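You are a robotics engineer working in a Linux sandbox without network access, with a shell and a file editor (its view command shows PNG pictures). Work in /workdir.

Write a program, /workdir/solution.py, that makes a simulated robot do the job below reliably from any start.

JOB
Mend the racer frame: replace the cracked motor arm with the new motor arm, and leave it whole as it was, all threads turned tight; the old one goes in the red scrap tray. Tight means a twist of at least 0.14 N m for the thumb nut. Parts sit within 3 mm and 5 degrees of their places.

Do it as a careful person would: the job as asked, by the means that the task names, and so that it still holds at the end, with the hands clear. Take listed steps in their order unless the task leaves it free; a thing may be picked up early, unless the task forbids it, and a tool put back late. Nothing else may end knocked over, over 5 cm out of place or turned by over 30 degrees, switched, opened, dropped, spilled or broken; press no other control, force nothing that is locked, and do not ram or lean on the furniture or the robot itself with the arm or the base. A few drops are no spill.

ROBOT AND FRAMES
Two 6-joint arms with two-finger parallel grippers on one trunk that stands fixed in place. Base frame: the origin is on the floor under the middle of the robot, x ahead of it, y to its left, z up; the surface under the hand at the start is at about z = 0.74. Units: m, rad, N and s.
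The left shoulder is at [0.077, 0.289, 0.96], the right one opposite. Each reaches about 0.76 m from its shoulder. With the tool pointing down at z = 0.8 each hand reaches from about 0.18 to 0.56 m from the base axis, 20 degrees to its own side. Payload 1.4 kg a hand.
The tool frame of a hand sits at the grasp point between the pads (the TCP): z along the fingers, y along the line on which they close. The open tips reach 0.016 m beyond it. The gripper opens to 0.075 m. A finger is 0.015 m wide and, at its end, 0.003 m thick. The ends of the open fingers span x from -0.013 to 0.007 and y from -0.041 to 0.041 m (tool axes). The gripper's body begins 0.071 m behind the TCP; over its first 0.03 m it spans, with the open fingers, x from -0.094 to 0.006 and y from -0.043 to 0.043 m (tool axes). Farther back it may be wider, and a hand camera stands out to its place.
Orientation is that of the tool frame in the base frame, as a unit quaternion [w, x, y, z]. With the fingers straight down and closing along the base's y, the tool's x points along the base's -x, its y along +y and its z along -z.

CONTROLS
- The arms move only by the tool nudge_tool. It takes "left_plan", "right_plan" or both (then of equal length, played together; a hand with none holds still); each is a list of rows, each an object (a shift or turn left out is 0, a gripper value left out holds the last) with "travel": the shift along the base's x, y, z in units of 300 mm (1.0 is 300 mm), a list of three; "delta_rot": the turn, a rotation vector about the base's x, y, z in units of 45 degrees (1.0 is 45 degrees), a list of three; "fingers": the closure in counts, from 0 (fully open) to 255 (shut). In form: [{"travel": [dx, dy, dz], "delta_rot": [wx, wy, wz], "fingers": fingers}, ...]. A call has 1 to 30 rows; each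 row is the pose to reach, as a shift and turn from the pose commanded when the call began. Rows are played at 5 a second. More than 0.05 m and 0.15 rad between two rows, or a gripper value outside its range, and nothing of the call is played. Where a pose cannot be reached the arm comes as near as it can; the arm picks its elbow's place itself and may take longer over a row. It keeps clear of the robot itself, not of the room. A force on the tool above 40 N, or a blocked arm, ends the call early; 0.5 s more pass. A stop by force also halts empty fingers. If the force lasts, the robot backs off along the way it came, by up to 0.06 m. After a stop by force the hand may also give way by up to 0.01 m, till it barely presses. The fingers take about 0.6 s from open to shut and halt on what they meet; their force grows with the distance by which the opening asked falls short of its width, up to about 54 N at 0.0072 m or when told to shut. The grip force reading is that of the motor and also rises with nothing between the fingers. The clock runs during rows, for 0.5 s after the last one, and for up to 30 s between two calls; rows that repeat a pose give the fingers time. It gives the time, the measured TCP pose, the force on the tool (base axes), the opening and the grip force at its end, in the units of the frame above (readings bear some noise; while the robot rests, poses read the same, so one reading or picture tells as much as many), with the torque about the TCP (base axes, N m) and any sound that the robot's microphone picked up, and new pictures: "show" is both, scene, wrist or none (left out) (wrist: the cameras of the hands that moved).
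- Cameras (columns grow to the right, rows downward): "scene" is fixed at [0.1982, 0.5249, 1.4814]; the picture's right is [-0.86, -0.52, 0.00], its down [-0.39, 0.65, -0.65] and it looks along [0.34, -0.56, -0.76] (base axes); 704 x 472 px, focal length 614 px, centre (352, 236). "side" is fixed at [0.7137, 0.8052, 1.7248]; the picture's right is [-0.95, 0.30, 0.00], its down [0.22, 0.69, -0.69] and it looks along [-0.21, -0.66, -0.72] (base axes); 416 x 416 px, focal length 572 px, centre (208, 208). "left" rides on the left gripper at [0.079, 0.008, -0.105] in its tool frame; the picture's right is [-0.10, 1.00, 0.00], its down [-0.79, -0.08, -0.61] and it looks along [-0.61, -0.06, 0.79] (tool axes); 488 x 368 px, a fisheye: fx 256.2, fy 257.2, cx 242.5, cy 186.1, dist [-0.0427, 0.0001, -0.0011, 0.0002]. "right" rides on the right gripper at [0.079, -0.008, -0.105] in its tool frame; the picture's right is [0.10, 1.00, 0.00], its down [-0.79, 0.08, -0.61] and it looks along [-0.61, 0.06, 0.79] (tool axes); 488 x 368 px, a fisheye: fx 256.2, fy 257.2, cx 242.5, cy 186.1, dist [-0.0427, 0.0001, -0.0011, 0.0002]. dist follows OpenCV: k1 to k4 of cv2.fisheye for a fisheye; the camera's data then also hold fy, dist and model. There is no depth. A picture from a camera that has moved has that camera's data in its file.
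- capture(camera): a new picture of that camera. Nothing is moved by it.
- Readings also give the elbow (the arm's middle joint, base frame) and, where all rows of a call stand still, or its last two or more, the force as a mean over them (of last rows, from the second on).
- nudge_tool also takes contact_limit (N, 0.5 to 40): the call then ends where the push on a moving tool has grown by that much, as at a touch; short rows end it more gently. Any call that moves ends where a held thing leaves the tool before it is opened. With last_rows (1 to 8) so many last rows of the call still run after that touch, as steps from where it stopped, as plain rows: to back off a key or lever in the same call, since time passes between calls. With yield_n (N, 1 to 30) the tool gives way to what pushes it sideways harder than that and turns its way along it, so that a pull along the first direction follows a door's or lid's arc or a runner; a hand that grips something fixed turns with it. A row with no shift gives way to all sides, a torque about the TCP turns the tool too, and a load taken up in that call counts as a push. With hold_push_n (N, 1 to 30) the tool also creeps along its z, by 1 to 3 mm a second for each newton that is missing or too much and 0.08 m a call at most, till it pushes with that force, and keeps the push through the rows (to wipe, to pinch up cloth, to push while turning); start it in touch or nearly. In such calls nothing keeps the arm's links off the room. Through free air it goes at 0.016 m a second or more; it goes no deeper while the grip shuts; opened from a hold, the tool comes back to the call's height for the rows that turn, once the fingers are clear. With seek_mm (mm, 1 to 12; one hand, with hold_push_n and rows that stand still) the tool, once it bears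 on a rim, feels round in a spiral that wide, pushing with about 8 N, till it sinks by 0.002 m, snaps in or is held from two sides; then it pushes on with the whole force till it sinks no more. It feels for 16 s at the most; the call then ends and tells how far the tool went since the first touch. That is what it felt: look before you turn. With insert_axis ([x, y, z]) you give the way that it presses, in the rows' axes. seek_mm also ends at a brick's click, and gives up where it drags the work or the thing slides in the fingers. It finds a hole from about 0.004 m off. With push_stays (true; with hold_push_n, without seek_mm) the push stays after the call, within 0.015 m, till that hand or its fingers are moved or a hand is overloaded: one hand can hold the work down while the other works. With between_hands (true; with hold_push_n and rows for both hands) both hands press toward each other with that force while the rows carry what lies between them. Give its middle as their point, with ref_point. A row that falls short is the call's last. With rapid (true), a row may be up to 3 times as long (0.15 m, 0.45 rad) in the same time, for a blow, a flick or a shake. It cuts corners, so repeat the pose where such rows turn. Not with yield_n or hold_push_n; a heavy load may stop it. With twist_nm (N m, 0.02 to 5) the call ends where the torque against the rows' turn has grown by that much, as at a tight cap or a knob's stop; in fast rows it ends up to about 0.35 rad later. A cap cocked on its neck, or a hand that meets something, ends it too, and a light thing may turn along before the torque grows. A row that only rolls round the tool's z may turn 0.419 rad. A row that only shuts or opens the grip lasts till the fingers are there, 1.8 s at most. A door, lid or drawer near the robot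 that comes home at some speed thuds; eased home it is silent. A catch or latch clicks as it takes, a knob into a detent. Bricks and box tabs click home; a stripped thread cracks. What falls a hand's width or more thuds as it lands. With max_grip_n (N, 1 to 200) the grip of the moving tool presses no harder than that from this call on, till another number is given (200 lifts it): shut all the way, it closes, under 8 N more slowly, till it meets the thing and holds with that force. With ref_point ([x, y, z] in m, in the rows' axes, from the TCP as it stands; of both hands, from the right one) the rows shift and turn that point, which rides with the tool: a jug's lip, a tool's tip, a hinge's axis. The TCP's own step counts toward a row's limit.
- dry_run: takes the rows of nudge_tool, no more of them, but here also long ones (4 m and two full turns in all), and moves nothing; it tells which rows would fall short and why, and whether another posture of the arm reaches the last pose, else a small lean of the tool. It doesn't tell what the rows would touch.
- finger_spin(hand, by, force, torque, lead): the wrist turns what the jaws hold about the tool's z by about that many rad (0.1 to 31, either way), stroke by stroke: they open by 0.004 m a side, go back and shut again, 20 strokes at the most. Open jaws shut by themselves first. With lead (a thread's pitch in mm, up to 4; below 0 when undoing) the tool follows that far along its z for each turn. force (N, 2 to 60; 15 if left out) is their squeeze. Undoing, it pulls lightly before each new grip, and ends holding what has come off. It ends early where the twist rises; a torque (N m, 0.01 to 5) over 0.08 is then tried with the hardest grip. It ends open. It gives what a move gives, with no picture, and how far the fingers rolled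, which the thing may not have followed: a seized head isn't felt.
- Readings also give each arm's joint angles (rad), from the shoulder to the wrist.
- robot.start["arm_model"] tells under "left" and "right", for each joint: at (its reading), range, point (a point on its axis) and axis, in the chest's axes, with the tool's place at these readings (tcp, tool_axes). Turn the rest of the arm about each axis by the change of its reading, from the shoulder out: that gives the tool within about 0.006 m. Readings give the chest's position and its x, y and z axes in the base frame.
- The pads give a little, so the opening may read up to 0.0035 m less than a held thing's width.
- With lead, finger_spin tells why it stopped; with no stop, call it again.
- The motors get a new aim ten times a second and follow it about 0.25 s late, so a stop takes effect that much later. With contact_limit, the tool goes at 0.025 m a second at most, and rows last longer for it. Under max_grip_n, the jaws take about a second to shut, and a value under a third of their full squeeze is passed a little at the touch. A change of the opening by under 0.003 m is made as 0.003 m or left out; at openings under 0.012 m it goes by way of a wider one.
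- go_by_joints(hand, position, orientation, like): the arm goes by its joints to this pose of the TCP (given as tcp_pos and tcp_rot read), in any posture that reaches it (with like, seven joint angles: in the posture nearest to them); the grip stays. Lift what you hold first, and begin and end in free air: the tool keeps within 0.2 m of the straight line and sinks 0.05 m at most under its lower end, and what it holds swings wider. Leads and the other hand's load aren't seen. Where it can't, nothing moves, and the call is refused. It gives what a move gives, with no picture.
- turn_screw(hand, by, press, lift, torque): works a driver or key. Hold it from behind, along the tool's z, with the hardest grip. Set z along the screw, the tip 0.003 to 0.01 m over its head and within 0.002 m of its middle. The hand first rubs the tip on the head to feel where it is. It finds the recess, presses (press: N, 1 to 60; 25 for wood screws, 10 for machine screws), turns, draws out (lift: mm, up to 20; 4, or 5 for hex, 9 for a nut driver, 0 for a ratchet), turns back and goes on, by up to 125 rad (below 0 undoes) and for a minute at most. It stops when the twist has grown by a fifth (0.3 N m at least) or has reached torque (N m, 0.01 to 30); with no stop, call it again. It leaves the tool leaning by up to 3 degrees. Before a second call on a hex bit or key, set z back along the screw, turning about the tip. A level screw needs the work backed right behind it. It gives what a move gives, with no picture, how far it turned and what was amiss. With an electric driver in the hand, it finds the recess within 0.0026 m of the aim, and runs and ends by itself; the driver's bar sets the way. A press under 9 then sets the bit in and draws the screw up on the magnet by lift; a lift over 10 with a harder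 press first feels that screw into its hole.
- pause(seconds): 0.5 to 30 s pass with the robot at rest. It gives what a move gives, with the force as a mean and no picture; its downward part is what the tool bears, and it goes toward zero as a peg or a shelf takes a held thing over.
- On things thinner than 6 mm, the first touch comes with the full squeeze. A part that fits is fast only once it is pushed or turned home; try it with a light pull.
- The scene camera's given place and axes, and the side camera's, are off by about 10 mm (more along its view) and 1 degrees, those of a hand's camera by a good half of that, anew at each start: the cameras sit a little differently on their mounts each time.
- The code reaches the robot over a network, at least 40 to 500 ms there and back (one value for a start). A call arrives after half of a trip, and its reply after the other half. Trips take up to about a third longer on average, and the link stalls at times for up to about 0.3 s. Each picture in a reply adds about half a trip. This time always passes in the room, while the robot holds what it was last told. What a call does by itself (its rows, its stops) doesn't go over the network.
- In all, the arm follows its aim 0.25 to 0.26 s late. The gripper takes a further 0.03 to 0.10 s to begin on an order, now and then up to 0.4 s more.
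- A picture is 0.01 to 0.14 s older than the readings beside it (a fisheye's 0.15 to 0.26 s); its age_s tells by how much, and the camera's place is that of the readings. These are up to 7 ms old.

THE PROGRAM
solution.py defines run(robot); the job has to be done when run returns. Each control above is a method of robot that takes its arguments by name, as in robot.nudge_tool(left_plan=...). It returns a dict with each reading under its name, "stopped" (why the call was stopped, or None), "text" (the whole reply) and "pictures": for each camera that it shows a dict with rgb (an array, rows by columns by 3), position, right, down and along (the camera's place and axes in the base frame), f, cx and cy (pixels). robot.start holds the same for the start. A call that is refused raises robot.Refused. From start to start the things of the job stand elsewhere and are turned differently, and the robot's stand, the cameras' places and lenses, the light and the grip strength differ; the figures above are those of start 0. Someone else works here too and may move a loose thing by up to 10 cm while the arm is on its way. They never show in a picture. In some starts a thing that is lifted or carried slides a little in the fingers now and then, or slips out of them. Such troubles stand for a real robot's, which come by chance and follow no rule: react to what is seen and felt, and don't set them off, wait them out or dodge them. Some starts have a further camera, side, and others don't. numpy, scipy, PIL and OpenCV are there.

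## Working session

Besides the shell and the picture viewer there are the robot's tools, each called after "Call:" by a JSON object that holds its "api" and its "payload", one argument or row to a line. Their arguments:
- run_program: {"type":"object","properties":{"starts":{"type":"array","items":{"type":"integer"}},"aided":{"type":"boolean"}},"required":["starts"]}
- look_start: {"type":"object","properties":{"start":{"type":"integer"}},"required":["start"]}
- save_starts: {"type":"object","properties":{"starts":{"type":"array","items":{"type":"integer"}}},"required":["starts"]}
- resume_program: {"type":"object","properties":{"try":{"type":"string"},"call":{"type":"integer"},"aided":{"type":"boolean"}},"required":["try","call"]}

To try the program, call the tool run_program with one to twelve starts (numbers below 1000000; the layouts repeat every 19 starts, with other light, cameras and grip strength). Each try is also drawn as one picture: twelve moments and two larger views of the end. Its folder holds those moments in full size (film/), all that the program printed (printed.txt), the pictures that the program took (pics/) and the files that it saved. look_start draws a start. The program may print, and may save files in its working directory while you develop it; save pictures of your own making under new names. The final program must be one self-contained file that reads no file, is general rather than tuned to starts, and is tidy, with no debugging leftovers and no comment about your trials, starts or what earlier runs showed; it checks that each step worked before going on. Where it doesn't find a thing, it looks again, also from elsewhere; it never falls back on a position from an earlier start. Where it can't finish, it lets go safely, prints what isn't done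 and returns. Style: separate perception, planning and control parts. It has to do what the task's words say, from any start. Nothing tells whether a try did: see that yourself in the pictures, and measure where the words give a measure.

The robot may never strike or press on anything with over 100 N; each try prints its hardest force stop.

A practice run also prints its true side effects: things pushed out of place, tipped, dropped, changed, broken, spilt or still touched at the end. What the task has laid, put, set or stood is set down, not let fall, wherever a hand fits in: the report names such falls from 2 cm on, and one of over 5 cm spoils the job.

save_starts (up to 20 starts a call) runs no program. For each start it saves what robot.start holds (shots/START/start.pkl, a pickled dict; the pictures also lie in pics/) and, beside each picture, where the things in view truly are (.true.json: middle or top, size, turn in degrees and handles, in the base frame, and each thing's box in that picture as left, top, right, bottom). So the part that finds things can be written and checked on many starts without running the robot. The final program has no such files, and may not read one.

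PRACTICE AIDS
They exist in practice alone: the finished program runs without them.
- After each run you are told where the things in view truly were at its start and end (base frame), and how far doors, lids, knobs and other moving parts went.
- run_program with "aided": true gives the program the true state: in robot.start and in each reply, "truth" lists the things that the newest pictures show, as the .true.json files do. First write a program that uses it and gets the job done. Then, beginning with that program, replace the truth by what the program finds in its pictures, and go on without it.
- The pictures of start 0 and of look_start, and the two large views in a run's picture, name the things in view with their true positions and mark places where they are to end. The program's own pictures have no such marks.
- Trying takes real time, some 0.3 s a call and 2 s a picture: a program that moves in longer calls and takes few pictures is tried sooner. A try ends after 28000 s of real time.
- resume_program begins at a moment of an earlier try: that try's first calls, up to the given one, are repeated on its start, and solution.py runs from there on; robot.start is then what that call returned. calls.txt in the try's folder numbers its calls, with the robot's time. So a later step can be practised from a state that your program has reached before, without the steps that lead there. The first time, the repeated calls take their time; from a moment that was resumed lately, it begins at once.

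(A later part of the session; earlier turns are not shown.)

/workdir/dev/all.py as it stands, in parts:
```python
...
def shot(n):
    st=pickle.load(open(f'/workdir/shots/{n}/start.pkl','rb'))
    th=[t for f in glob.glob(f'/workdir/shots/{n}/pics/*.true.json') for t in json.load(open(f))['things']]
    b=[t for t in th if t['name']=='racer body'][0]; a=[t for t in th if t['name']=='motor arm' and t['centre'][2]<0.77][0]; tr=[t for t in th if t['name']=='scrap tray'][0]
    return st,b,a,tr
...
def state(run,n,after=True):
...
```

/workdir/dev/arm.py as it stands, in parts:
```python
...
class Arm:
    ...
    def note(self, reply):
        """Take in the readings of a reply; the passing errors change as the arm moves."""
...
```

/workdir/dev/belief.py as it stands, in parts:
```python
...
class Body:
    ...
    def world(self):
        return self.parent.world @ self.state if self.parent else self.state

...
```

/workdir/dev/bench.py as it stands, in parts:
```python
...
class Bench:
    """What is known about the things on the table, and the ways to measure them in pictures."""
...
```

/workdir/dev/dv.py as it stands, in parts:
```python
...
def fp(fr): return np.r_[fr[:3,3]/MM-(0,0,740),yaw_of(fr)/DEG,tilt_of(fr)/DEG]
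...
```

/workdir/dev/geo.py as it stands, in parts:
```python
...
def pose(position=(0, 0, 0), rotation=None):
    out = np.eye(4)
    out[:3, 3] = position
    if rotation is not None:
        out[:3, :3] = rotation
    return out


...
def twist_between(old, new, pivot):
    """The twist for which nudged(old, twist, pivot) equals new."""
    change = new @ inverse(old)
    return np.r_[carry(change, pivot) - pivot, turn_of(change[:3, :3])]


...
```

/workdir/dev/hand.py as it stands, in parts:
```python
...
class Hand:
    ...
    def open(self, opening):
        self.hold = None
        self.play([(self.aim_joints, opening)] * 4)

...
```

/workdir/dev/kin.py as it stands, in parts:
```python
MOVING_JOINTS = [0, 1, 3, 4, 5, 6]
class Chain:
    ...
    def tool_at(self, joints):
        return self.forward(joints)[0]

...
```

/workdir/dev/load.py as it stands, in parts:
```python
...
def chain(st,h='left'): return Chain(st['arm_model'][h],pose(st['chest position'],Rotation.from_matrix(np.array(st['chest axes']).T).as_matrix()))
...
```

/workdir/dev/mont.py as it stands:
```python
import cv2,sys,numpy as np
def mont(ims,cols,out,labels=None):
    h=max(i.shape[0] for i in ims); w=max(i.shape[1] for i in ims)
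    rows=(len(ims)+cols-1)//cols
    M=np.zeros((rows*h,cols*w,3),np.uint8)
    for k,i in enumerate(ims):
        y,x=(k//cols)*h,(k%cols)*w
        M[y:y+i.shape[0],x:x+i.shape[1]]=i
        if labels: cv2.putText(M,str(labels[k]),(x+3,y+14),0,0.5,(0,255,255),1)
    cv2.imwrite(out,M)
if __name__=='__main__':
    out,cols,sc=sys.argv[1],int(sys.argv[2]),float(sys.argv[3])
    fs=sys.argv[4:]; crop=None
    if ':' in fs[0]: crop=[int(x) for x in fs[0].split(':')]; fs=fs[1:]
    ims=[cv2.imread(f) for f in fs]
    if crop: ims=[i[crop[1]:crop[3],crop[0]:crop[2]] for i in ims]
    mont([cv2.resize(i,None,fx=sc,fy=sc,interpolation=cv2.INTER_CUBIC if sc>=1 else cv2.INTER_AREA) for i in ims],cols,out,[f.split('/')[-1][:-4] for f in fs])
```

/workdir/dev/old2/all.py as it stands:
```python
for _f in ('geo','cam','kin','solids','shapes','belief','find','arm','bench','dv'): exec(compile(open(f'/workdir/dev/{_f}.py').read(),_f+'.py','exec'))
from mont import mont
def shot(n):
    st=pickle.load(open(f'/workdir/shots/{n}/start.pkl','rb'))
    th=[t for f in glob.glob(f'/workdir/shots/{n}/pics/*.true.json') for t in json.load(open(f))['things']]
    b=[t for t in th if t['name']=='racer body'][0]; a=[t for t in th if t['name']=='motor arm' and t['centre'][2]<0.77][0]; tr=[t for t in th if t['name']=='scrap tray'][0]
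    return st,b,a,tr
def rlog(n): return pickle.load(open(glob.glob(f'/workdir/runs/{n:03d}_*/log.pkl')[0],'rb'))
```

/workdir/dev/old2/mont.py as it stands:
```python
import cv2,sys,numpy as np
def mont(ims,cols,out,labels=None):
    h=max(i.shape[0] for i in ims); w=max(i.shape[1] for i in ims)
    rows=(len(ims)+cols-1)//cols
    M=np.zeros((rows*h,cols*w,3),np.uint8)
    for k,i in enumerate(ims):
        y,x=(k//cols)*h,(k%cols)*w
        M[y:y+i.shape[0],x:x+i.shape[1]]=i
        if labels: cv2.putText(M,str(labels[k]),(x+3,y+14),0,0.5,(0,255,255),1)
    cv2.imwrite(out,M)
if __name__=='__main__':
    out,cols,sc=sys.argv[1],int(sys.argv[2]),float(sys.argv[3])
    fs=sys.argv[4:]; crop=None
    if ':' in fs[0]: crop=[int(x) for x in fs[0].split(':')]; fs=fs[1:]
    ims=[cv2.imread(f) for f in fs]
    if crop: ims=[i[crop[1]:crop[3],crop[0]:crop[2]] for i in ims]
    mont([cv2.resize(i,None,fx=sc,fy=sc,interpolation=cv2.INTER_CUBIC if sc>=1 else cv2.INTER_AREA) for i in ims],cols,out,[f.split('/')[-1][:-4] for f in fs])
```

```bash
cd /workdir/runs; grep -h BAD 013_start4/dbg.txt 013_start7/dbg.txt | cut -c1-200; sed -n 12,161p 013_start4/dbg.txt | cut -c1-175 | awk 'NR<=14 || NR>62'
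```

```text
[129] BAD tip [534.6 161.7  78.3   0.1] w47.8 F[-1.9  0.5  0.9] racer 155/772 body 0/164 crk 6/95 n0 27/92 n1 14/49 plate 0/143 new 19/71 tray 14/320 | clamp true [481  70  46] y96 t13 err [54.7 87.3 
[130] BAD tip [535.6 160.4  80.6   0.1] w47.8 F[-2.6  1.8  0. ] racer 153/776 body 0/164 crk 9/92 n0 25/88 n1 12/48 plate 0/148 new 25/72 tray 16/321 | clamp true [481  70  46] y96 t13 err [54.7 87.3 
[131] BAD tip [536.8 156.1  80.6  -0.3] w47.8 F[0.  0.2 0.7] racer 153/787 body 0/164 crk 7/97 n0 29/87 n1 15/46 plate 0/149 new 27/65 tray 17/331 | clamp true [481  70  46] y96 t13 err [54.7 87.3 -7.
[2] BAD tip [487.9  45.3  78.9 -90.2] w38.9 F[-2.6  0.4  0.9] racer 74/926 body 4/139 crk 0/66 n0 52/92 n1 10/74 plate 2/140 tray 6/121 h 0.02 | thumb true [478  50  41] y-90 t0 err [ 5.4 -1.3  0. ]
[3] BAD tip [483.4  45.4  75.7 -89. ] w38.9 F[ 1.8 -1.2  0.7] racer 179/882 body 4/132 crk 0/70 n0 43/70 n1 42/72 plate 6/145 tray 0/137 h -0.01 | thumb true [478  50  41] y-90 t0 err [ 8.3 -5.4 -0. ]
[4] BAD tip [482.6  44.8  77.9 -90.2] w38.9 F[-1.5  0.8  0. ] racer 34/905 body 2/132 crk 0/73 n0 12/79 n1 14/75 plate 0/144 tray 0/107 h -0.01 | thumb true [478  50  41] y-90 t0 err [ 8.3 -5.4 -0. ]
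    sweep [ 10. -90.  90.]
[0] -- rest
[1] -- close_in
[2] ok  tip [493.8 158.4  71.8 -89.8] w39.0 F[-0.9  0.8  0.3] racer 784/910 body 139/146 crk 43/50 n0 74/82 n1 63/73 plate 103/134 h -0.07 | thumb true [478 150  41] y-90 t0 e
[3] ok  tip [486.  157.   54.9 -89.8] w39.0 F[2.1 0.3 0.1] racer 676/810 body 99/109 crk 56/63 n0 72/82 n1 64/71 plate 98/132 h -0.07 | thumb true [478 150  41] y-90 t0 err [1
[4] ok  tip [486.  156.4  55.4 -89.9] w39.0 F[ 0.2  0.5 -0.4] racer 672/813 body 95/111 crk 59/64 n0 71/81 n1 62/73 plate 100/132 h -0.07 | thumb true [478 150  41] y-90 t0 er
[5] ok  tip [486.8 156.1  56.8 -90. ] w39.0 F[ 0.   0.7 -0.8] racer 685/824 body 102/115 crk 56/63 n0 75/82 n1 64/73 plate 98/131 h -0.08 | thumb true [478 150  41] y-90 t0 er
[6] ok  tip [488.4 155.1  36.9 -90. ] w39.0 F[-0.4  0.3  0.2] racer 554/698 body 88/105 crk 15/22 n0 59/76 n1 64/73 plate 97/127 h -0.08 | thumb true [478 150  41] y-90 t0 err
[7]     T [-0.15, -0.23, -0.02] F [-1.8, 1.9, 0.2] w20.8 g54
[8] ok  tip [487.9 157.4  35.9 -90. ] w32.8 F[ 1.   0.7 -1. ] racer 545/685 body 87/103 crk 14/18 n0 62/72 n1 61/73 plate 100/131 h 0.42 | thumb true [478 149  41] y90 t0 err 
[9] ok  tip [487.1 156.4  37.1 -89.9] w32.8 F[-1.1 -0.2 -0.9] racer 567/702 body 99/106 crk 18/22 n0 62/73 n1 69/74 plate 94/134 h 0.39 | thumb true [478 149  41] y90 t0 err [
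[10]     T [-0.12, -0.21, -0.03] F [-1.1, 2.1, 0.7] w20.8 g54
[11] ok  tip [488.9 155.7  37.9 -90.2] w32.8 F[-1.1  0.  -0.8] racer 595/723 body 96/107 crk 21/25 n0 60/66 n1 67/73 plate 98/133 h 0.73 | thumb true [478 149  42] y-90 t0 err
[13]     T [-0.05, -0.13, -0.05] F [-0.8, 2.5, 0.8] w20.8 g54
[65] ok  tip [581.9 156.3  50.3 -84.3] w38.8 F[ 1.6 -0.7  1.3] racer 532/717 body 87/121 crk 69/79 n1 57/71 plate 91/124 tray 56/130 h -0.05 | thumb true [582 150  41] y-90 t0
[66] ok  tip [581.8 157.   46.8 -84.1] w38.8 F[-0.8  1.3  0.4] racer 607/727 body 105/121 crk 74/82 n1 65/73 plate 111/134 tray 33/116 h -0.03 | thumb true [582 150  41] y-90 
[67] ok  tip [583.3 156.8  53.3 -84.3] w38.8 F[ 1.1 -0.5 -0.7] racer 603/723 body 110/121 crk 70/80 n1 69/74 plate 94/121 tray 47/140 h -0.01 | thumb true [582 150  41] y-90 t
[68] ok  tip [588.3 156.1  58.4 -84.9] w38.8 F[-0.3  0.   0.3] racer 628/736 body 109/123 crk 66/78 n1 73/82 plate 105/139 tray 40/168 h 0.00 | thumb true [582 150  41] y-90 t
[69] ok  tip [588.5 155.8  40.9 -84.9] w38.8 F[-1.6  0.   0.1] racer 557/669 body 93/106 crk 73/82 n1 69/77 plate 129/135 tray 20/110 h 0.02 | thumb true [582 150  41] y-90 t0
[70] ok  tip [591.1 155.4  39.5 -85.1] w38.8 F[ 0.6  0.4 -0.1] racer 531/648 body 90/99 crk 73/81 n1 69/77 plate 121/136 tray 31/108 h 0.03 | thumb true [582 150  41] y-90 t0 
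[71]     T [-0.07, -0.1, -0.04] F [-4.4, 2.4, 0.6] w20.6 g54
[72] ok  tip [588.9 153.1  39.8 -85.4] w32.8 F[-5.2  0.1 -0.3] racer 497/659 body 88/97 crk 74/82 n1 66/77 plate 92/145 tray 27/118 h 0.52 | thumb true [582 150  41] y50 t0 er
[73] ok  tip [589.8 154.9  36.  -85. ] w32.8 F[ 0.4 -1.3  2.4] racer 493/648 body 81/96 crk 74/82 n1 66/76 plate 92/139 tray 18/104 h 0.61 | thumb true [582 150  41] y50 t0 er
[74] ok  tip [589.7 155.   37.9 -85.1] w32.8 F[ 0.1 -0.2  0.2] racer 521/657 body 89/98 crk 74/82 n1 69/78 plate 113/140 tray 13/110 h 0.65 | thumb true [582 150  41] y50 t0 e
[75]     T [-0.04, -0.1, -0.03] F [-1.3, 0.4, 0.1] w20.4 g54
[76] ok  tip [589.8 153.   40.9 -85.2] w33.2 F[-4.1  1.4 -0.1] racer 528/656 body 95/102 crk 60/69 n1 71/81 plate 122/142 tray 29/120 h 1.07 | thumb true [582 149  42] y-170 t
[77] ok  tip [588.4 155.7  36.6 -84.9] w33.2 F[ 3.3 -0.8  1.4] racer 514/658 body 85/98 crk 74/81 n1 70/80 plate 110/138 tray 17/106 h 1.11 | thumb true [582 149  42] y-170 t0
[78] ok  tip [590.6 155.2  42.2 -84.9] w33.2 F[-0.8  0.1 -0.8] racer 538/646 body 95/104 crk 61/69 n1 74/79 plate 123/131 tray 31/120 h 1.10 | thumb true [582 149  42] y-170 t
[79]     T [-0.01, -0.12, -0.07] F [-2.8, 0.4, -0.6] w20.8 g32
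[80] ok  tip [589.4 154.2  38.3 -85. ] w32.8 F[ 2.9 -0.7  1.9] racer 513/651 body 84/101 crk 61/71 n1 68/80 plate 117/143 tray 29/110 h 1.48 | thumb true [582 150  42] y-30 t0
[81] ok  tip [587.9 156.   36.3 -84.9] w32.8 F[-1.1 -1.1  0.3] racer 503/642 body 82/98 crk 70/77 n1 60/75 plate 107/134 tray 20/104 h 1.53 | thumb true [582 150  42] y-30 t0 
[82] ok  tip [588.2 156.6  38.1 -84.8] w32.8 F[ 0.4  0.9 -0.3] racer 512/655 body 79/99 crk 67/76 n1 69/80 plate 106/136 tray 6/108 h 1.53 | thumb true [582 150  42] y-30 t0 e
[83] ok  tip [589.1 157.5  36.5 -84.9] w32.8 F[ 2.2  0.2 -0.2] racer 508/643 body 91/98 crk 69/82 n1 57/72 plate 109/134 tray 15/104 h 1.54 | thumb true [582 150  42] y-30 t0 
[84] ok  tip [589.  157.5  36.4 -84.9] w32.8 F[ 2.6 -0.4  0.5] racer 522/642 body 91/98 crk 74/82 n1 61/70 plate 115/134 tray 6/104 h 1.53 | thumb true [582 150  42] y-30 t0 e
[85]     T [-0.03, -0.1, -0.04] F [-1.1, 0.3, 1.0] w20.8 g33
[86] ok  tip [590.  155.6  42.7 -85.2] w32.8 F[-1.7  0.1  0.5] racer 519/637 body 87/101 crk 56/67 n1 73/77 plate 121/129 tray 20/120 h 1.83 | thumb true [582 150  42] y109 t0
[87]     T [-0.07, 0.01, -0.02] F [-1.6, 1.3, 1.4] w20.4 g33
[88] ok  tip [590.  154.7  40.3 -85. ] w33.4 F[-1.8  0.5  0.5] racer 525/645 body 90/100 crk 59/68 n1 65/77 plate 134/141 tray 20/116 h 2.14 | thumb true [582 150  43] y-111 t
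[89] ok  tip [588.3 157.2  35.9 -85. ] w33.4 F[-3.1  0.3  0.5] racer 501/627 body 90/98 crk 57/67 n1 69/75 plate 114/131 tray 11/100 h 2.19 | thumb true [582 150  43] y-111 t0
[90] ok  tip [590.4 156.9  40.9 -85. ] w33.4 F[-0.3  0.6 -0.6] racer 537/647 body 96/100 crk 60/68 n1 64/75 plate 136/144 tray 14/116 h 2.21 | thumb true [582 150  43] y-111 t
[91]     T [-0.03, -0.11, -0.04] F [-4.7, 2.3, -0.5] w20.8 g33
[92] ok  tip [593.1 153.9  45.2 -85.6] w32.8 F[ 3.5 -0.6 -0.4] racer 568/680 body 95/104 crk 59/70 n1 64/73 plate 117/145 tray 24/130 h 2.59 | thumb true [582 150  43] y30 t0 
[93] ok  tip [587.8 156.7  39.3 -84.7] w32.8 F[-0.7  0.6  0. ] racer 536/655 body 96/100 crk 71/80 n1 64/73 plate 124/142 tray 30/112 h 2.74 | thumb true [582 150  43] y30 t0 
[94] ok  tip [592.1 156.2  41.  -85.1] w32.8 F[-2.   0.2 -0.6] racer 527/645 body 96/102 crk 61/69 n1 57/74 plate 137/146 tray 32/116 h 2.72 | thumb true [582 150  43] y30 t0 
[95]     T [-0.07, -0.05, -0.05] F [-1.6, 1.0, 0.2] w20.8 g32
[96] ok  tip [593.7 153.7  47.2 -85.3] w32.8 F[ 1.4 -0.7  0.3] racer 576/674 body 96/105 crk 57/70 n1 68/69 plate 124/148 tray 29/136 h 3.09 | thumb true [582 150  44] y170 t0
[97] ok  tip [588.  155.2  36.  -84.8] w32.8 F[ 0.7 -1.1  2.7] racer 497/634 body 87/98 crk 68/76 n1 68/78 plate 117/137 tray 17/106 h 3.06 | thumb true [582 150  44] y170 t0 
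[98] ok  tip [589.3 155.8  40.8 -84.9] w32.8 F[-1.1  0.5 -0.2] racer 539/651 body 91/101 crk 68/75 n1 63/75 plate 138/145 tray 19/116 h 3.03 | thumb true [582 150  44] y170 t0
[99]     T [0.02, -0.1, -0.05] F [-5.1, 1.4, 1.0] w20.4 g32
[100] ok  tip [588.1 155.4  42.1 -85.3] w33.4 F[-4.1  0.8 -0.6] racer 538/647 body 98/104 crk 74/81 n1 66/75 plate 121/132 tray 20/116 h 3.22 | thumb true [582 151  44] y-51 t
[101] ok  tip [589.5 155.5  41.1 -85.1] w33.4 F[-2.5  0.5  0.6] racer 532/649 body 93/104 crk 64/74 n1 65/75 plate 136/145 tray 35/116 h 3.27 | thumb true [582 151  44] y-51 t
[102]     T [0.02, -0.13, -0.05] F [-4.5, 2.4, -0.9] w20.8 g32
[103] ok  tip [588.5 156.1  39.4 -84.7] w32.8 F[ 3.7 -0.6  1.1] racer 513/641 body 91/103 crk 58/68 n1 67/77 plate 121/145 tray 28/112 h 3.80 | thumb true [582 150  44] y89 t0
[104] ok  tip [587.2 156.8  37.5 -84.6] w32.8 F[ 1.8 -0.8 -0.4] racer 510/634 body 88/101 crk 67/75 n1 63/74 plate 106/133 tray 30/106 h 3.80 | thumb true [582 150  44] y89 t0
[105] ok  tip [590.  157.4  41.4 -84.8] w32.8 F[-1.  -1.1 -0.8] racer 523/646 body 95/102 crk 57/67 n1 71/78 plate 125/144 tray 39/116 h 3.78 | thumb true [582 150  44] y89 t0
[106]     T [0.03, -0.04, -0.02] F [2.0, -0.2, 0.6] w20.8 g32
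[107] ok  tip [591.7 155.1  45.3 -85.1] w32.8 F[-0.2 -0.1  0.1] racer 560/675 body 97/103 crk 58/68 n1 69/77 plate 123/145 tray 36/128 h 4.20 | thumb true [582 150  45] y-131 
[108]     T [-0.05, -0.08, -0.06] F [-1.2, 0.9, 0.0] w20.6 g32
[109] ok  tip [591.9 155.4  44.3 -85. ] w32.6 F[ 2.1 -1.  -0.1] racer 523/644 body 97/103 crk 58/68 n1 60/76 plate 122/136 tray 39/128 h 4.57 | thumb true [582 150  45] y9 t0 
[110]     T [-0.04, -0.12, -0.03] F [-4.9, 2.3, 0.0] w20.8 g32
[111] ok  tip [591.8 154.2  47.1 -85.3] w32.8 F[ 2.   0.  -0.3] racer 560/680 body 98/107 crk 56/68 n1 63/76 plate 126/152 tray 46/136 h 4.89 | thumb true [582 150  46] y149 t
[112] ok  tip [587.8 156.   40.9 -84.7] w32.8 F[ 1.1 -0.1  0. ] racer 537/649 body 95/104 crk 64/73 n1 73/80 plate 134/145 tray 46/118 h 4.83 | thumb true [582 150  46] y149 t
[113] ok  tip [592.3 155.2  45.3 -85.1] w32.8 F[ 1.7 -1.1  0.4] racer 540/674 body 96/107 crk 59/68 n1 64/79 plate 123/149 tray 42/130 h 4.81 | thumb true [582 150  46] y149 t
[114]     T [-0.03, -0.1, -0.04] F [-2.3, 2.6, 0.2] w20.8 g32
[115] -- take_hold
[115] comes_off True [-1.8, 0.9, -1.4] [([0.53, 0.15, 0.768], 0)]
[115] -- lift
[116] ok  tip [592.8 156.3  61.1  53.9] w20.8 F[-1.1  0.5 -1.9] racer 87/732 body 2/145 crk 0/1 n0 79/91 n1 50/51 plate 2/178 new 70/173 held [52.2 -5.2 54.4 -1.1  1.4] | thum
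[116] -- park
    parking [384.   96.    0.  -54.3   0. ]
[118] -- set_down
[119] ok  tip [500.4  33.   49.9 -10. ] w20.8 F[-0.8  2.1  1.4] racer 138/785 body 5/134 crk 1/84 n1 46/50 plate 5/187 tray 57/318 held [ -44.8 -123.    44.4  -64.5   19.8] | 
[120] ok  tip [438.   68.4  62.8   6.7] w20.6 F[ 3.3 -1.5  8.4] racer 123/760 body 4/54 crk 0/94 n1 23/46 plate 2/168 new 6/44 tray 139/567 held [-103.3  -89.    55.6  -53.8  
[121] ok  tip [437.8  64.4  60.3   4.9] w20.8 F[-2.2 -0.2 15.9] racer 135/771 body 5/56 crk 1/88 n1 30/47 plate 0/165 new 0/28 tray 130/567 held [-103.4  -92.9   53.   -55.2  
[122] ok  tip [435.9  55.2  52.1   4.8] w21.8 F[ 0.  -1.1 15.9] racer 117/727 body 1/54 crk 4/79 n1 25/52 plate 0/160 new 0/3 tray 51/535 held [-105.7 -102.2   45.   -56.3   1
[123] ok  tip [435.5  54.4  51.6   4.9] w21.8 F[-1.7 -2.3 15.8] racer 130/725 body 1/54 crk 3/79 n1 27/51 plate 0/160 tray 40/530 held [-106.1 -102.9   44.6  -56.4   13.9] | t
[124] ok  tip [435.6  54.7  51.4   5.1] w21.8 F[-1.7 -2.6 17.7] racer 123/711 body 1/55 crk 1/77 n1 32/51 plate 0/161 tray 66/530 held [-106.  -102.8   44.4  -56.3   13.9] | t
[125] ok  tip [435.9  54.7  51.1   5.6] w21.8 F[-2.2 -3.1 19.2] racer 128/719 body 2/55 crk 3/79 n1 37/50 plate 0/161 tray 57/532 held [-105.6 -102.7   44.1  -56.1   14.2] | t
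[126] ok  tip [436.5  55.   51.    5.8] w21.8 F[-1.7 -3.6 17.6] racer 121/711 body 0/55 crk 0/77 n1 36/52 plate 0/161 tray 76/533 held [-105.  -102.4   43.9  -56.    14.4] | t
[126] -- let_go
[128] ok  tip [433.3  59.3  72.5   5.5] w38.8 F[ 0.4 -0.9 -1.2] racer 71/778 body 1/48 crk 1/78 n1 42/66 plate 2/170 new 6/33 tray 24/541 | thumb true [432  67  56] y-138 t12 
[128] ==== STEP 3 taking the clamp plate off
    hold ('left', 0, 10)
[128] -- rest
[128] -- close_in
[129] BAD tip [534.6 161.7  78.3   0.1] w47.8 F[-1.9  0.5  0.9] racer 155/772 body 0/164 crk 6/95 n0 27/92 n1 14/49 plate 0/143 new 19/71 tray 14/320 | clamp true [481  70  46
    register left False
[129] SETBACK the clamp plate was not where it was expected
[129] ==== STEP 3 taking the clamp plate off
    hold ('left', 0, 10)
[129] -- rest
[129] -- close_in
[130] BAD tip [535.6 160.4  80.6   0.1] w47.8 F[-2.6  1.8  0. ] racer 153/776 body 0/164 crk 9/92 n0 25/88 n1 12/48 plate 0/148 new 25/72 tray 16/321 | clamp true [481  70  46
    register left False
[130] SETBACK the clamp plate was not where it was expected
[130] ==== STEP 3 taking the clamp plate off
    hold ('left', 0, 10)
[130] -- rest
[130] -- close_in
[131] BAD tip [536.8 156.1  80.6  -0.3] w47.8 F[0.  0.2 0.7] racer 153/787 body 0/164 crk 7/97 n0 29/87 n1 15/46 plate 0/149 new 27/65 tray 17/331 | clamp true [481  70  46] y
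    register left False
[131] SETBACK the clamp plate was not where it was expected
```

```bash
cd /workdir/dev; cat > t30.py <<'E'
exec(open('/workdir/dev/all.py').read())
run=sys.argv[1]; d=glob.glob(f'/workdir/runs/{run}*')[0]
prev=None
for f in sorted(glob.glob(d+'/snaps/*.pkl')):
    n=int(f[-8:-4])
    if not int(sys.argv[2])<=n<=int(sys.argv[3]): continue
    rep,B,name,t,reaches,truth=state(run,n)
    H=rep.handler.hands[name]; A=H.arm
    q,a=A.joints,H.aim_joints
    s='%3d q %s lead %s'%(n,(q*1000).round().astype(int),((a-q)*1000).round().astype(int))
    if prev is not None: s+=' daim %s dq %s'%(((a-prev[1])*1000).round().astype(int),((q-prev[0])*1000).round().astype(int))
    print(s, fp(A.world@pose((0,0,0.016)))[:3]); prev=q,a
E
python3 t30.py 013_start4 60 113
```

```text
 61 q [ -13  873 1364  700 1546   30] lead [  1 -12  -7  14  -2   1] [525.7 311.7  28.3]
 62 q [  216  1316   323  1390  1131 -1201] lead [  3 -26  68 -27  -5  -9] daim [  231   430  -965   649  -418 -1241] dq [  229   444 -1041   690  -415 -1231] [583.6 155.2  69.4]
 63 q [  215  1316   332  1339  1133 -1202] lead [-2  7 -3 12 -4 -7] daim [ -7  32 -62 -13   3   0] dq [ -1  -1   9 -51   2  -2] [599.1 152.2  73.2]
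 64 q [  211  1343   357  1362  1131 -1209] lead [  0  31 -95  45  -1  -5] daim [ -2  51 -67  57   1  -4] dq [-4 28 25 23 -2 -6] [586.5 154.5  53.8]
 65 q [  210  1341   360  1364  1132 -1210] lead [ -3  44 -84  57  -1   5] daim [-3 12 14 13  1  8] dq [-1 -2  3  1  1 -1] [581.9 156.3  50.3]
 66 q [  208  1351   353  1363  1133 -1208] lead [ -3  41 -75  47  -2   5] daim [ -1   7   2 -11   1   2] dq [-2 10 -7 -1  1  2] [581.8 157.   46.8]
 67 q [  209  1363   304  1395  1133 -1208] lead [ -4  21 -31  15  -3   5] daim [-1 -8 -4  0 -2  1] dq [  1  11 -49  33   0   0] [583.3 156.8  53.3]
 68 q [  207  1335   341  1361  1132 -1208] lead [ -3   7 -25  11  -4   7] daim [ -1 -42  43 -39  -2   2] dq [ -2 -28  37 -35   0   0] [588.3 156.1  58.4]
 69 q [  208  1303   476  1253  1132 -1207] lead [ -2  -9  32 -31  -2   1] daim [   3  -49  192 -149    3   -5] dq [   1  -32  135 -107    0    1] [588.5 155.8  40.9]
 70 q [  208  1297   493  1230  1133 -1206] lead [ -1  -8  29 -25  -2   2] daim [  0  -4  14 -17   0   2] dq [  0  -5  17 -23   0   1] [591.1 155.4  39.5]
 72 q [  212  1293   502  1230  1132 -1206] lead [ -5  21 -20  14  -8  -8] daim [  1  25 -40  40  -7 -10] dq [ 4 -4 10  0  0  0] [588.9 153.1  39.8]
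 73 q [  208  1319   462  1249  1134 -1204] lead [-5  6 -2  4  1  2] daim [ -4  11 -22   9  11  12] dq [ -4  25 -40  19   2   2] [589.8 154.9  36. ]
 74 q [  209  1311   469  1248  1134 -1203] lead [-6 -9  9 -8  2  3] daim [ -1 -23  18 -14   0   2] dq [ 0 -7  6 -1 -1  1] [589.7 155.   37.9]
 76 q [  213  1312   461  1255  1132 -1203] lead [ -5   8   7  -3  -8 -10] daim [  5  17 -10  13 -11 -13] dq [ 4  1 -8  7 -2  0] [589.8 153.   40.9]
 77 q [  209  1301   495  1236  1132 -1208] lead [ -6   2 -14   7   2  -6] daim [ -4 -17  14 -10  10  -1] dq [ -4 -11  35 -20   0  -5] [588.4 155.7  36.6]
 78 q [  208  1309   459  1255  1130 -1203] lead [-5 -6  9 -7  5 -2] daim [  1   0 -14   5   1   9] dq [ -1   8 -36  19  -2   4] [590.6 155.2  42.2]
 80 q [  211  1322   454  1259  1130 -1208] lead [-5 -3 14 -5 -6 -6] daim [  3  16   0   6 -12  -9] dq [ 3 13 -5  4  0 -5] [589.4 154.2  38.3]
 81 q [  207  1306   487  1241  1129 -1210] lead [-4 -6  9 -4  4 -3] daim [ -4 -19  29 -17   9   1] dq [ -4 -16  33 -18  -2  -2] [587.9 156.   36.3]
 82 q [  206  1312   467  1256  1128 -1211] lead [ -5 -22  33 -24   6   5] daim [-1 -9  3 -5  2  7] dq [ -1   6 -21  15   0  -1] [588.2 156.6  38.1]
 83 q [  205  1284   528  1212  1130 -1207] lead [-3 -8 -7  2  7  4] daim [  1 -15  20 -18   2   3] dq [ -1 -28  61 -44   2   4] [589.1 157.5  36.5]
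 84 q [  206  1273   553  1197  1129 -1205] lead [  1  24 -63  38   9   3] daim [  5  20 -31  20   1   1] dq [  1 -12  25 -16  -1   2] [589.  157.5  36.4]
 86 q [  209  1288   500  1234  1132 -1205] lead [ -5  25 -21  16  -8 -11] daim [ -3  16 -11  15 -15 -14] dq [  3  15 -52  37   3   0] [590.  155.6  42.7]
 88 q [  209  1299   487  1238  1128 -1205] lead [ -5  16 -16  17  -5 -12] daim [-1  4 -9  5  0  0] dq [ -1  12 -14   4  -4   1] [590.  154.7  40.3]
 89 q [  205  1329   442  1270  1127 -1214] lead [ -4 -17  24 -11   5  -5] daim [-3 -3 -4  4  9 -2] dq [ -4  30 -44  32  -2  -9] [588.3 157.2  35.9]
 90 q [  207  1329   423  1280  1127 -1210] lead [  1 -41  75 -43   8   4] daim [  6 -25  31 -22   3  13] dq [  1  -1 -20  10   0   4] [590.4 156.9  40.9]
 92 q [  210  1308   465  1257  1128 -1212] lead [-6  8  4  0 -5 -4] daim [ -3  28 -29  20 -12 -11] dq [  3 -21  42 -23   2  -2] [593.1 153.9  45.2]
 93 q [  205  1318   450  1272  1127 -1212] lead [ -3 -21  43 -27   8   4] daim [ -2 -19  25 -11  11   9] dq [ -5  10 -15  15  -2   0] [587.8 156.7  39.3]
 94 q [  206  1307   466  1246  1129 -1209] lead [ -3 -28  44 -24   8   4] daim [  1 -18  17 -23   3   2] dq [  1 -11  16 -26   3   2] [592.1 156.2  41. ]
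 96 q [  209  1318   424  1272  1127 -1208] lead [ -4  -3  46 -15  -3  -8] daim [  1  36 -41  35 -14 -10] dq [  3  10 -43  26  -3   2] [593.7 153.7  47.2]
 97 q [  208  1301   500  1233  1126 -1209] lead [-5 -5  8  0  6 -7] daim [ -2 -19  38 -24   9  -1] dq [ -1 -17  76 -39  -1  -1] [588.  155.2  36. ]
 98 q [  206  1301   480  1248  1127 -1209] lead [-5 -9  4 -3  8 -6] daim [ -1  -4 -24  11   4   2] dq [ -1   0 -20  14   1   0] [589.3 155.8  40.8]
100 q [  209  1283   511  1235  1130 -1212] lead [ -4  30 -39  22  -7  -4] daim [  3  22 -13  12 -13  -1] dq [  2 -17  30 -12   3  -2] [588.1 155.4  42.1]
101 q [  208  1296   490  1241  1129 -1208] lead [ -6  35 -50  31  -7   1] daim [ -3  18 -32  15  -1   9] dq [ -1  13 -21   6  -1   4] [589.5 155.5  41.1]
103 q [  208  1316   466  1257  1129 -1210] lead [ -4   5 -11   9  -6  -6] daim [  2 -11  15  -6   1  -9] dq [  0  20 -24  16  -1  -2] [588.5 156.1  39.4]
104 q [  208  1306   482  1250  1130 -1210] lead [-6 -8  2 -7 -6 -7] daim [ -2 -23  30 -23   1  -1] dq [  0 -10  16  -7   2   0] [587.2 156.8  37.5]
105 q [  205  1294   490  1240  1127 -1210] lead [-3 -6 -4 -2 -2 -6] daim [ -1 -10   2  -5   1   1] dq [ -3 -11   8 -11  -3   0] [590.  157.4  41.4]
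107 q [  209  1312   441  1267  1131 -1205] lead [ -5   1  26  -6  -8 -11] daim [  2  26 -20  23  -2  -1] dq [  4  18 -49  27   4   5] [591.7 155.1  45.3]
109 q [  209  1334   399  1294  1132 -1209] lead [ -5 -11  47 -22  -9  -7] daim [  0   9 -20  11   0   1] dq [  1  22 -42  27   1  -4] [591.9 155.4  44.3]
111 q [  209  1307   460  1265  1128 -1210] lead [-5  7  1  0 -4 -5] daim [ 0 -8 15 -7  0  1] dq [  0 -27  61 -29  -4  -1] [591.8 154.2  47.1]
112 q [  207  1310   460  1267  1128 -1208] lead [ -3 -11  21 -14   5   1] daim [ -1 -16  19 -12  10   8] dq [-3  3  0  2  0  2] [587.8 156.   40.9]
113 q [  207  1329   405  1288  1129 -1209] lead [ -3 -43  91 -50   7   3] daim [  1 -13  15 -15   3   1] dq [  0  19 -55  21   1  -1] [592.3 155.2  45.3]
```

```bash
cd /workdir/runs/013_start4; ls; sed -n 60,70p calls.txt | cut -c1-400; ls pics | head -5; cat pics/$(ls pics | grep json | sed -n 50p) | cut -c1-900
```

```text
calls.txt
dbg.txt
film
film.png
pics
printed.txt
snaps
solution.py
start.pkl
step0061.pkl
step0128.pkl
step0129.pkl
step0130.pkl
60 242.6 s nudge_tool
61 245.0 s nudge_tool
62 251.5 s nudge_tool
63 253.8 s nudge_tool
64 255.4 s nudge_tool
65 257.0 s nudge_tool
66 258.6 s nudge_tool
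67 260.2 s nudge_tool
68 261.8 s nudge_tool
69 264.4 s nudge_tool
70 266.0 s nudge_tool
000_left.json
000_left.png
000_right.json
000_right.png
000_scene.json
{"position": [0.5754, 0.2733, 0.8729], "right": [0.9994, 0.0311, -0.0109], "down": [0.0237, -0.4464, 0.8946], "along": [0.023, -0.8943, -0.4469], "f": 256.2, "cx": 242.5, "cy": 186.1, "fy": 257.2, "dist": [-0.0427, 0.0001, -0.0011, 0.0002], "model": "fisheye", "age_s": 0.166}
```

```bash
cd /workdir/runs; for d in */; do echo $d $(ls $d | grep -v -E 'film|pics|calls.txt|printed|solution' | head -6 | tr '\n' ' '); done
```

```text
002_start1/ log.pkl
003_start3/ log.pkl
004_start3/ a.png log.pkl
005_start3/ log.pkl
006_start3/ log.pkl s0.png s16.png s24.png s32.png s8.png
007_start1/
007_start2/
007_start3/
008_start3/ log.pkl
009_start3/ log.pkl
010_start3/ log.pkl
011_start0/ log.pkl out.pkl
011_start4/ log.pkl out.pkl
012_start3/ out.pkl
012_start4/ out.pkl
012_start7/ out.pkl
013_start3/ dbg.txt snaps start.pkl step0002.pkl step0003.pkl
013_start4/ dbg.txt snaps start.pkl step0061.pkl step0128.pkl step0129.pkl
013_start7/ dbg.txt snaps start.pkl step0002.pkl step0003.pkl
```

```bash
cd /workdir/dev; cat > t31.py <<'E'
exec(open('/workdir/dev/all.py').read())
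L=pickle.load(open('/workdir/runs/011_start4/log.pkl','rb'))
print(type(L),len(L),type(L[0]), [type(x) for x in L[1]] if isinstance(L[1],(list,tuple)) else L[1].keys())
st=shot(4)[0]
B=Bench(st); A=B.arms['left']
np.set_printoptions(precision=1)
for e in L[1::6]:
    o=[x for x in e if isinstance(x,dict) and 'left_joint angles' in x] if isinstance(e,(list,tuple)) else [e]
    if not o: continue
    o=o[0]; A.note(o); q=np.array(o['left_joint angles'])[MOVING_JOINTS]
    print((q*1000).round(), ((A.joints-q)*1000).round(), twist_between(A.read,A.chain.tool_at(q),A.read[:3,3])/U)
E
python3 t31.py
```

```text
<class 'list'> 141 <class 'tuple'> [<class 'str'>, <class 'dict'>, <class 'dict'>]
[ 274. 1225.  300. 1283. 1641.  286.] [  0. -22.  44. -25.  -0.   1.] [-0.   0.1 -0.1  0.1  0.1 -0. ]
[ 283. 1100.  684. 1042. 1648.  297.] [ 0. -5.  8. -5. -1.  0.] [ 0.2  0.2 -0.2  0.1  0.1  0. ]
[ 283. 1096.  731.  998. 1648.  297.] [-0. -1.  4. -2. -1.  0.] [ 0.5 -0.   0.6  0.1 -0.1  0. ]
[ 284. 1096.  768.  963. 1648.  298.] [ 0. -2.  3. -1. -1.  1.] [ 0.2  0.3 -0.4  0.1  0.  -0. ]
[ 284. 1094.  784.  948. 1648.  298.] [-0. -3.  6. -5. -1.  0.] [ 0.  -0.   0.2  0.1  0.1 -0. ]
[ 283. 1096.  747.  979. 1648.  298.] [-0. -2.  4. -2. -2. -1.] [ 0.4  0.1  0.   0.1 -0.   0.1]
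[ 284. 1096.  731.  997. 1648.  298.] [ 0. -2.  3. -2.  0.  0.] [-0.   0.  -0.2  0.   0.1 -0. ]
[ 284. 1093.  778.  960. 1648.  298.] [ 1.  0. -1.  1. -0.  1.] [ 0.1  0.4 -0.2  0.   0.  -0. ]
[ 271. 1091.  761.  967. 1644.  295.] [ 0. -1.  2. -2.  3.  0.] [-0.2 -0.3 -0.1 -0.1  0.1 -0.1]
[ 291. 1086.  764.  963. 1649.  305.] [ 1.  2. -4.  4.  2. -0.] [ 0.2 -0.   0.1 -0.1 -0.1  0. ]
[ 279. 1096.  761.  976. 1644.  307.] [-0. -1.  2. -2. -0.  1.] [-0.2 -0.1 -0.2  0.   0.1 -0.1]
[ 288. 1091.  768.  963. 1648.  302.] [-1. -0. -0.  1. -1. -0.] [ 0.1 -0.2 -0.3  0.  -0.   0. ]
[  496.   819.  1210.  1140.  1543. -1829.] [-0. -1.  1. -0.  0.  2.] [ 0.  -0.2 -0.4 -0.   0.  -0.1]
[  496.   819.  1216.  1124.  1543. -1827.] [ 0.  0.  1.  1. -0. -2.] [ 0.5 -0.   0.4 -0.  -0.1  0.1]
[  497.   829.  1236.  1094.  1543. -1827.] [-0. -1.  1. -1.  0. -2.] [-0.1 -0.1  0.   0.   0.   0.1]
[  496.   841.  1248.  1066.  1543. -1827.] [ 0.  0. -1.  1.  0.  0.] [-0.  -0.  -0.1 -0.  -0.  -0. ]
[  497.   848.  1253.  1058.  1543. -1827.] [ 0. -0.  0. -1.  0. -1.] [-0.1  0.2  0.   0.   0.   0.1]
[  497.   846.  1243.  1087.  1543. -1827.] [ 1.  0.  2. -3.  1. -1.] [ 0.   0.2  0.5 -0.   0.1  0.1]
[  496.   846.  1244.  1082.  1543. -1827.] [ 0.  2. -3.  2. -0.  0.] [ 0.1  0.1  0.4 -0.  -0.1 -0. ]
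[  497.   846.  1253.  1059.  1543. -1827.] [ 0.  1.  1.  1. -0. -1.] [ 0.7 -0.1  0.5 -0.1 -0.2  0.1]
[  487.   845.  1243.  1082.  1546. -1827.] [ 0. -1.  2. -1. -1. -0.] [ 0.3  0.3  0.2  0.1 -0.   0. ]
[  501.   850.  1225.  1084.  1546. -1829.] [-1. -1.  3. -2. -0. -0.] [ 0.1 -0.4  0.2  0.   0.  -0. ]
[  497.   848.  1237.  1084.  1539. -1824.] [ 1. -1.  4. -3. -0. -1.] [ 0.4  0.1  0.5  0.  -0.   0.1]
[  497.   855.  1239.  1079.  1543. -1834.] [ 1. -1. -0.  1.  1.  0.] [ 0.1  0.2 -0.5 -0.1  0.1  0. ]
```

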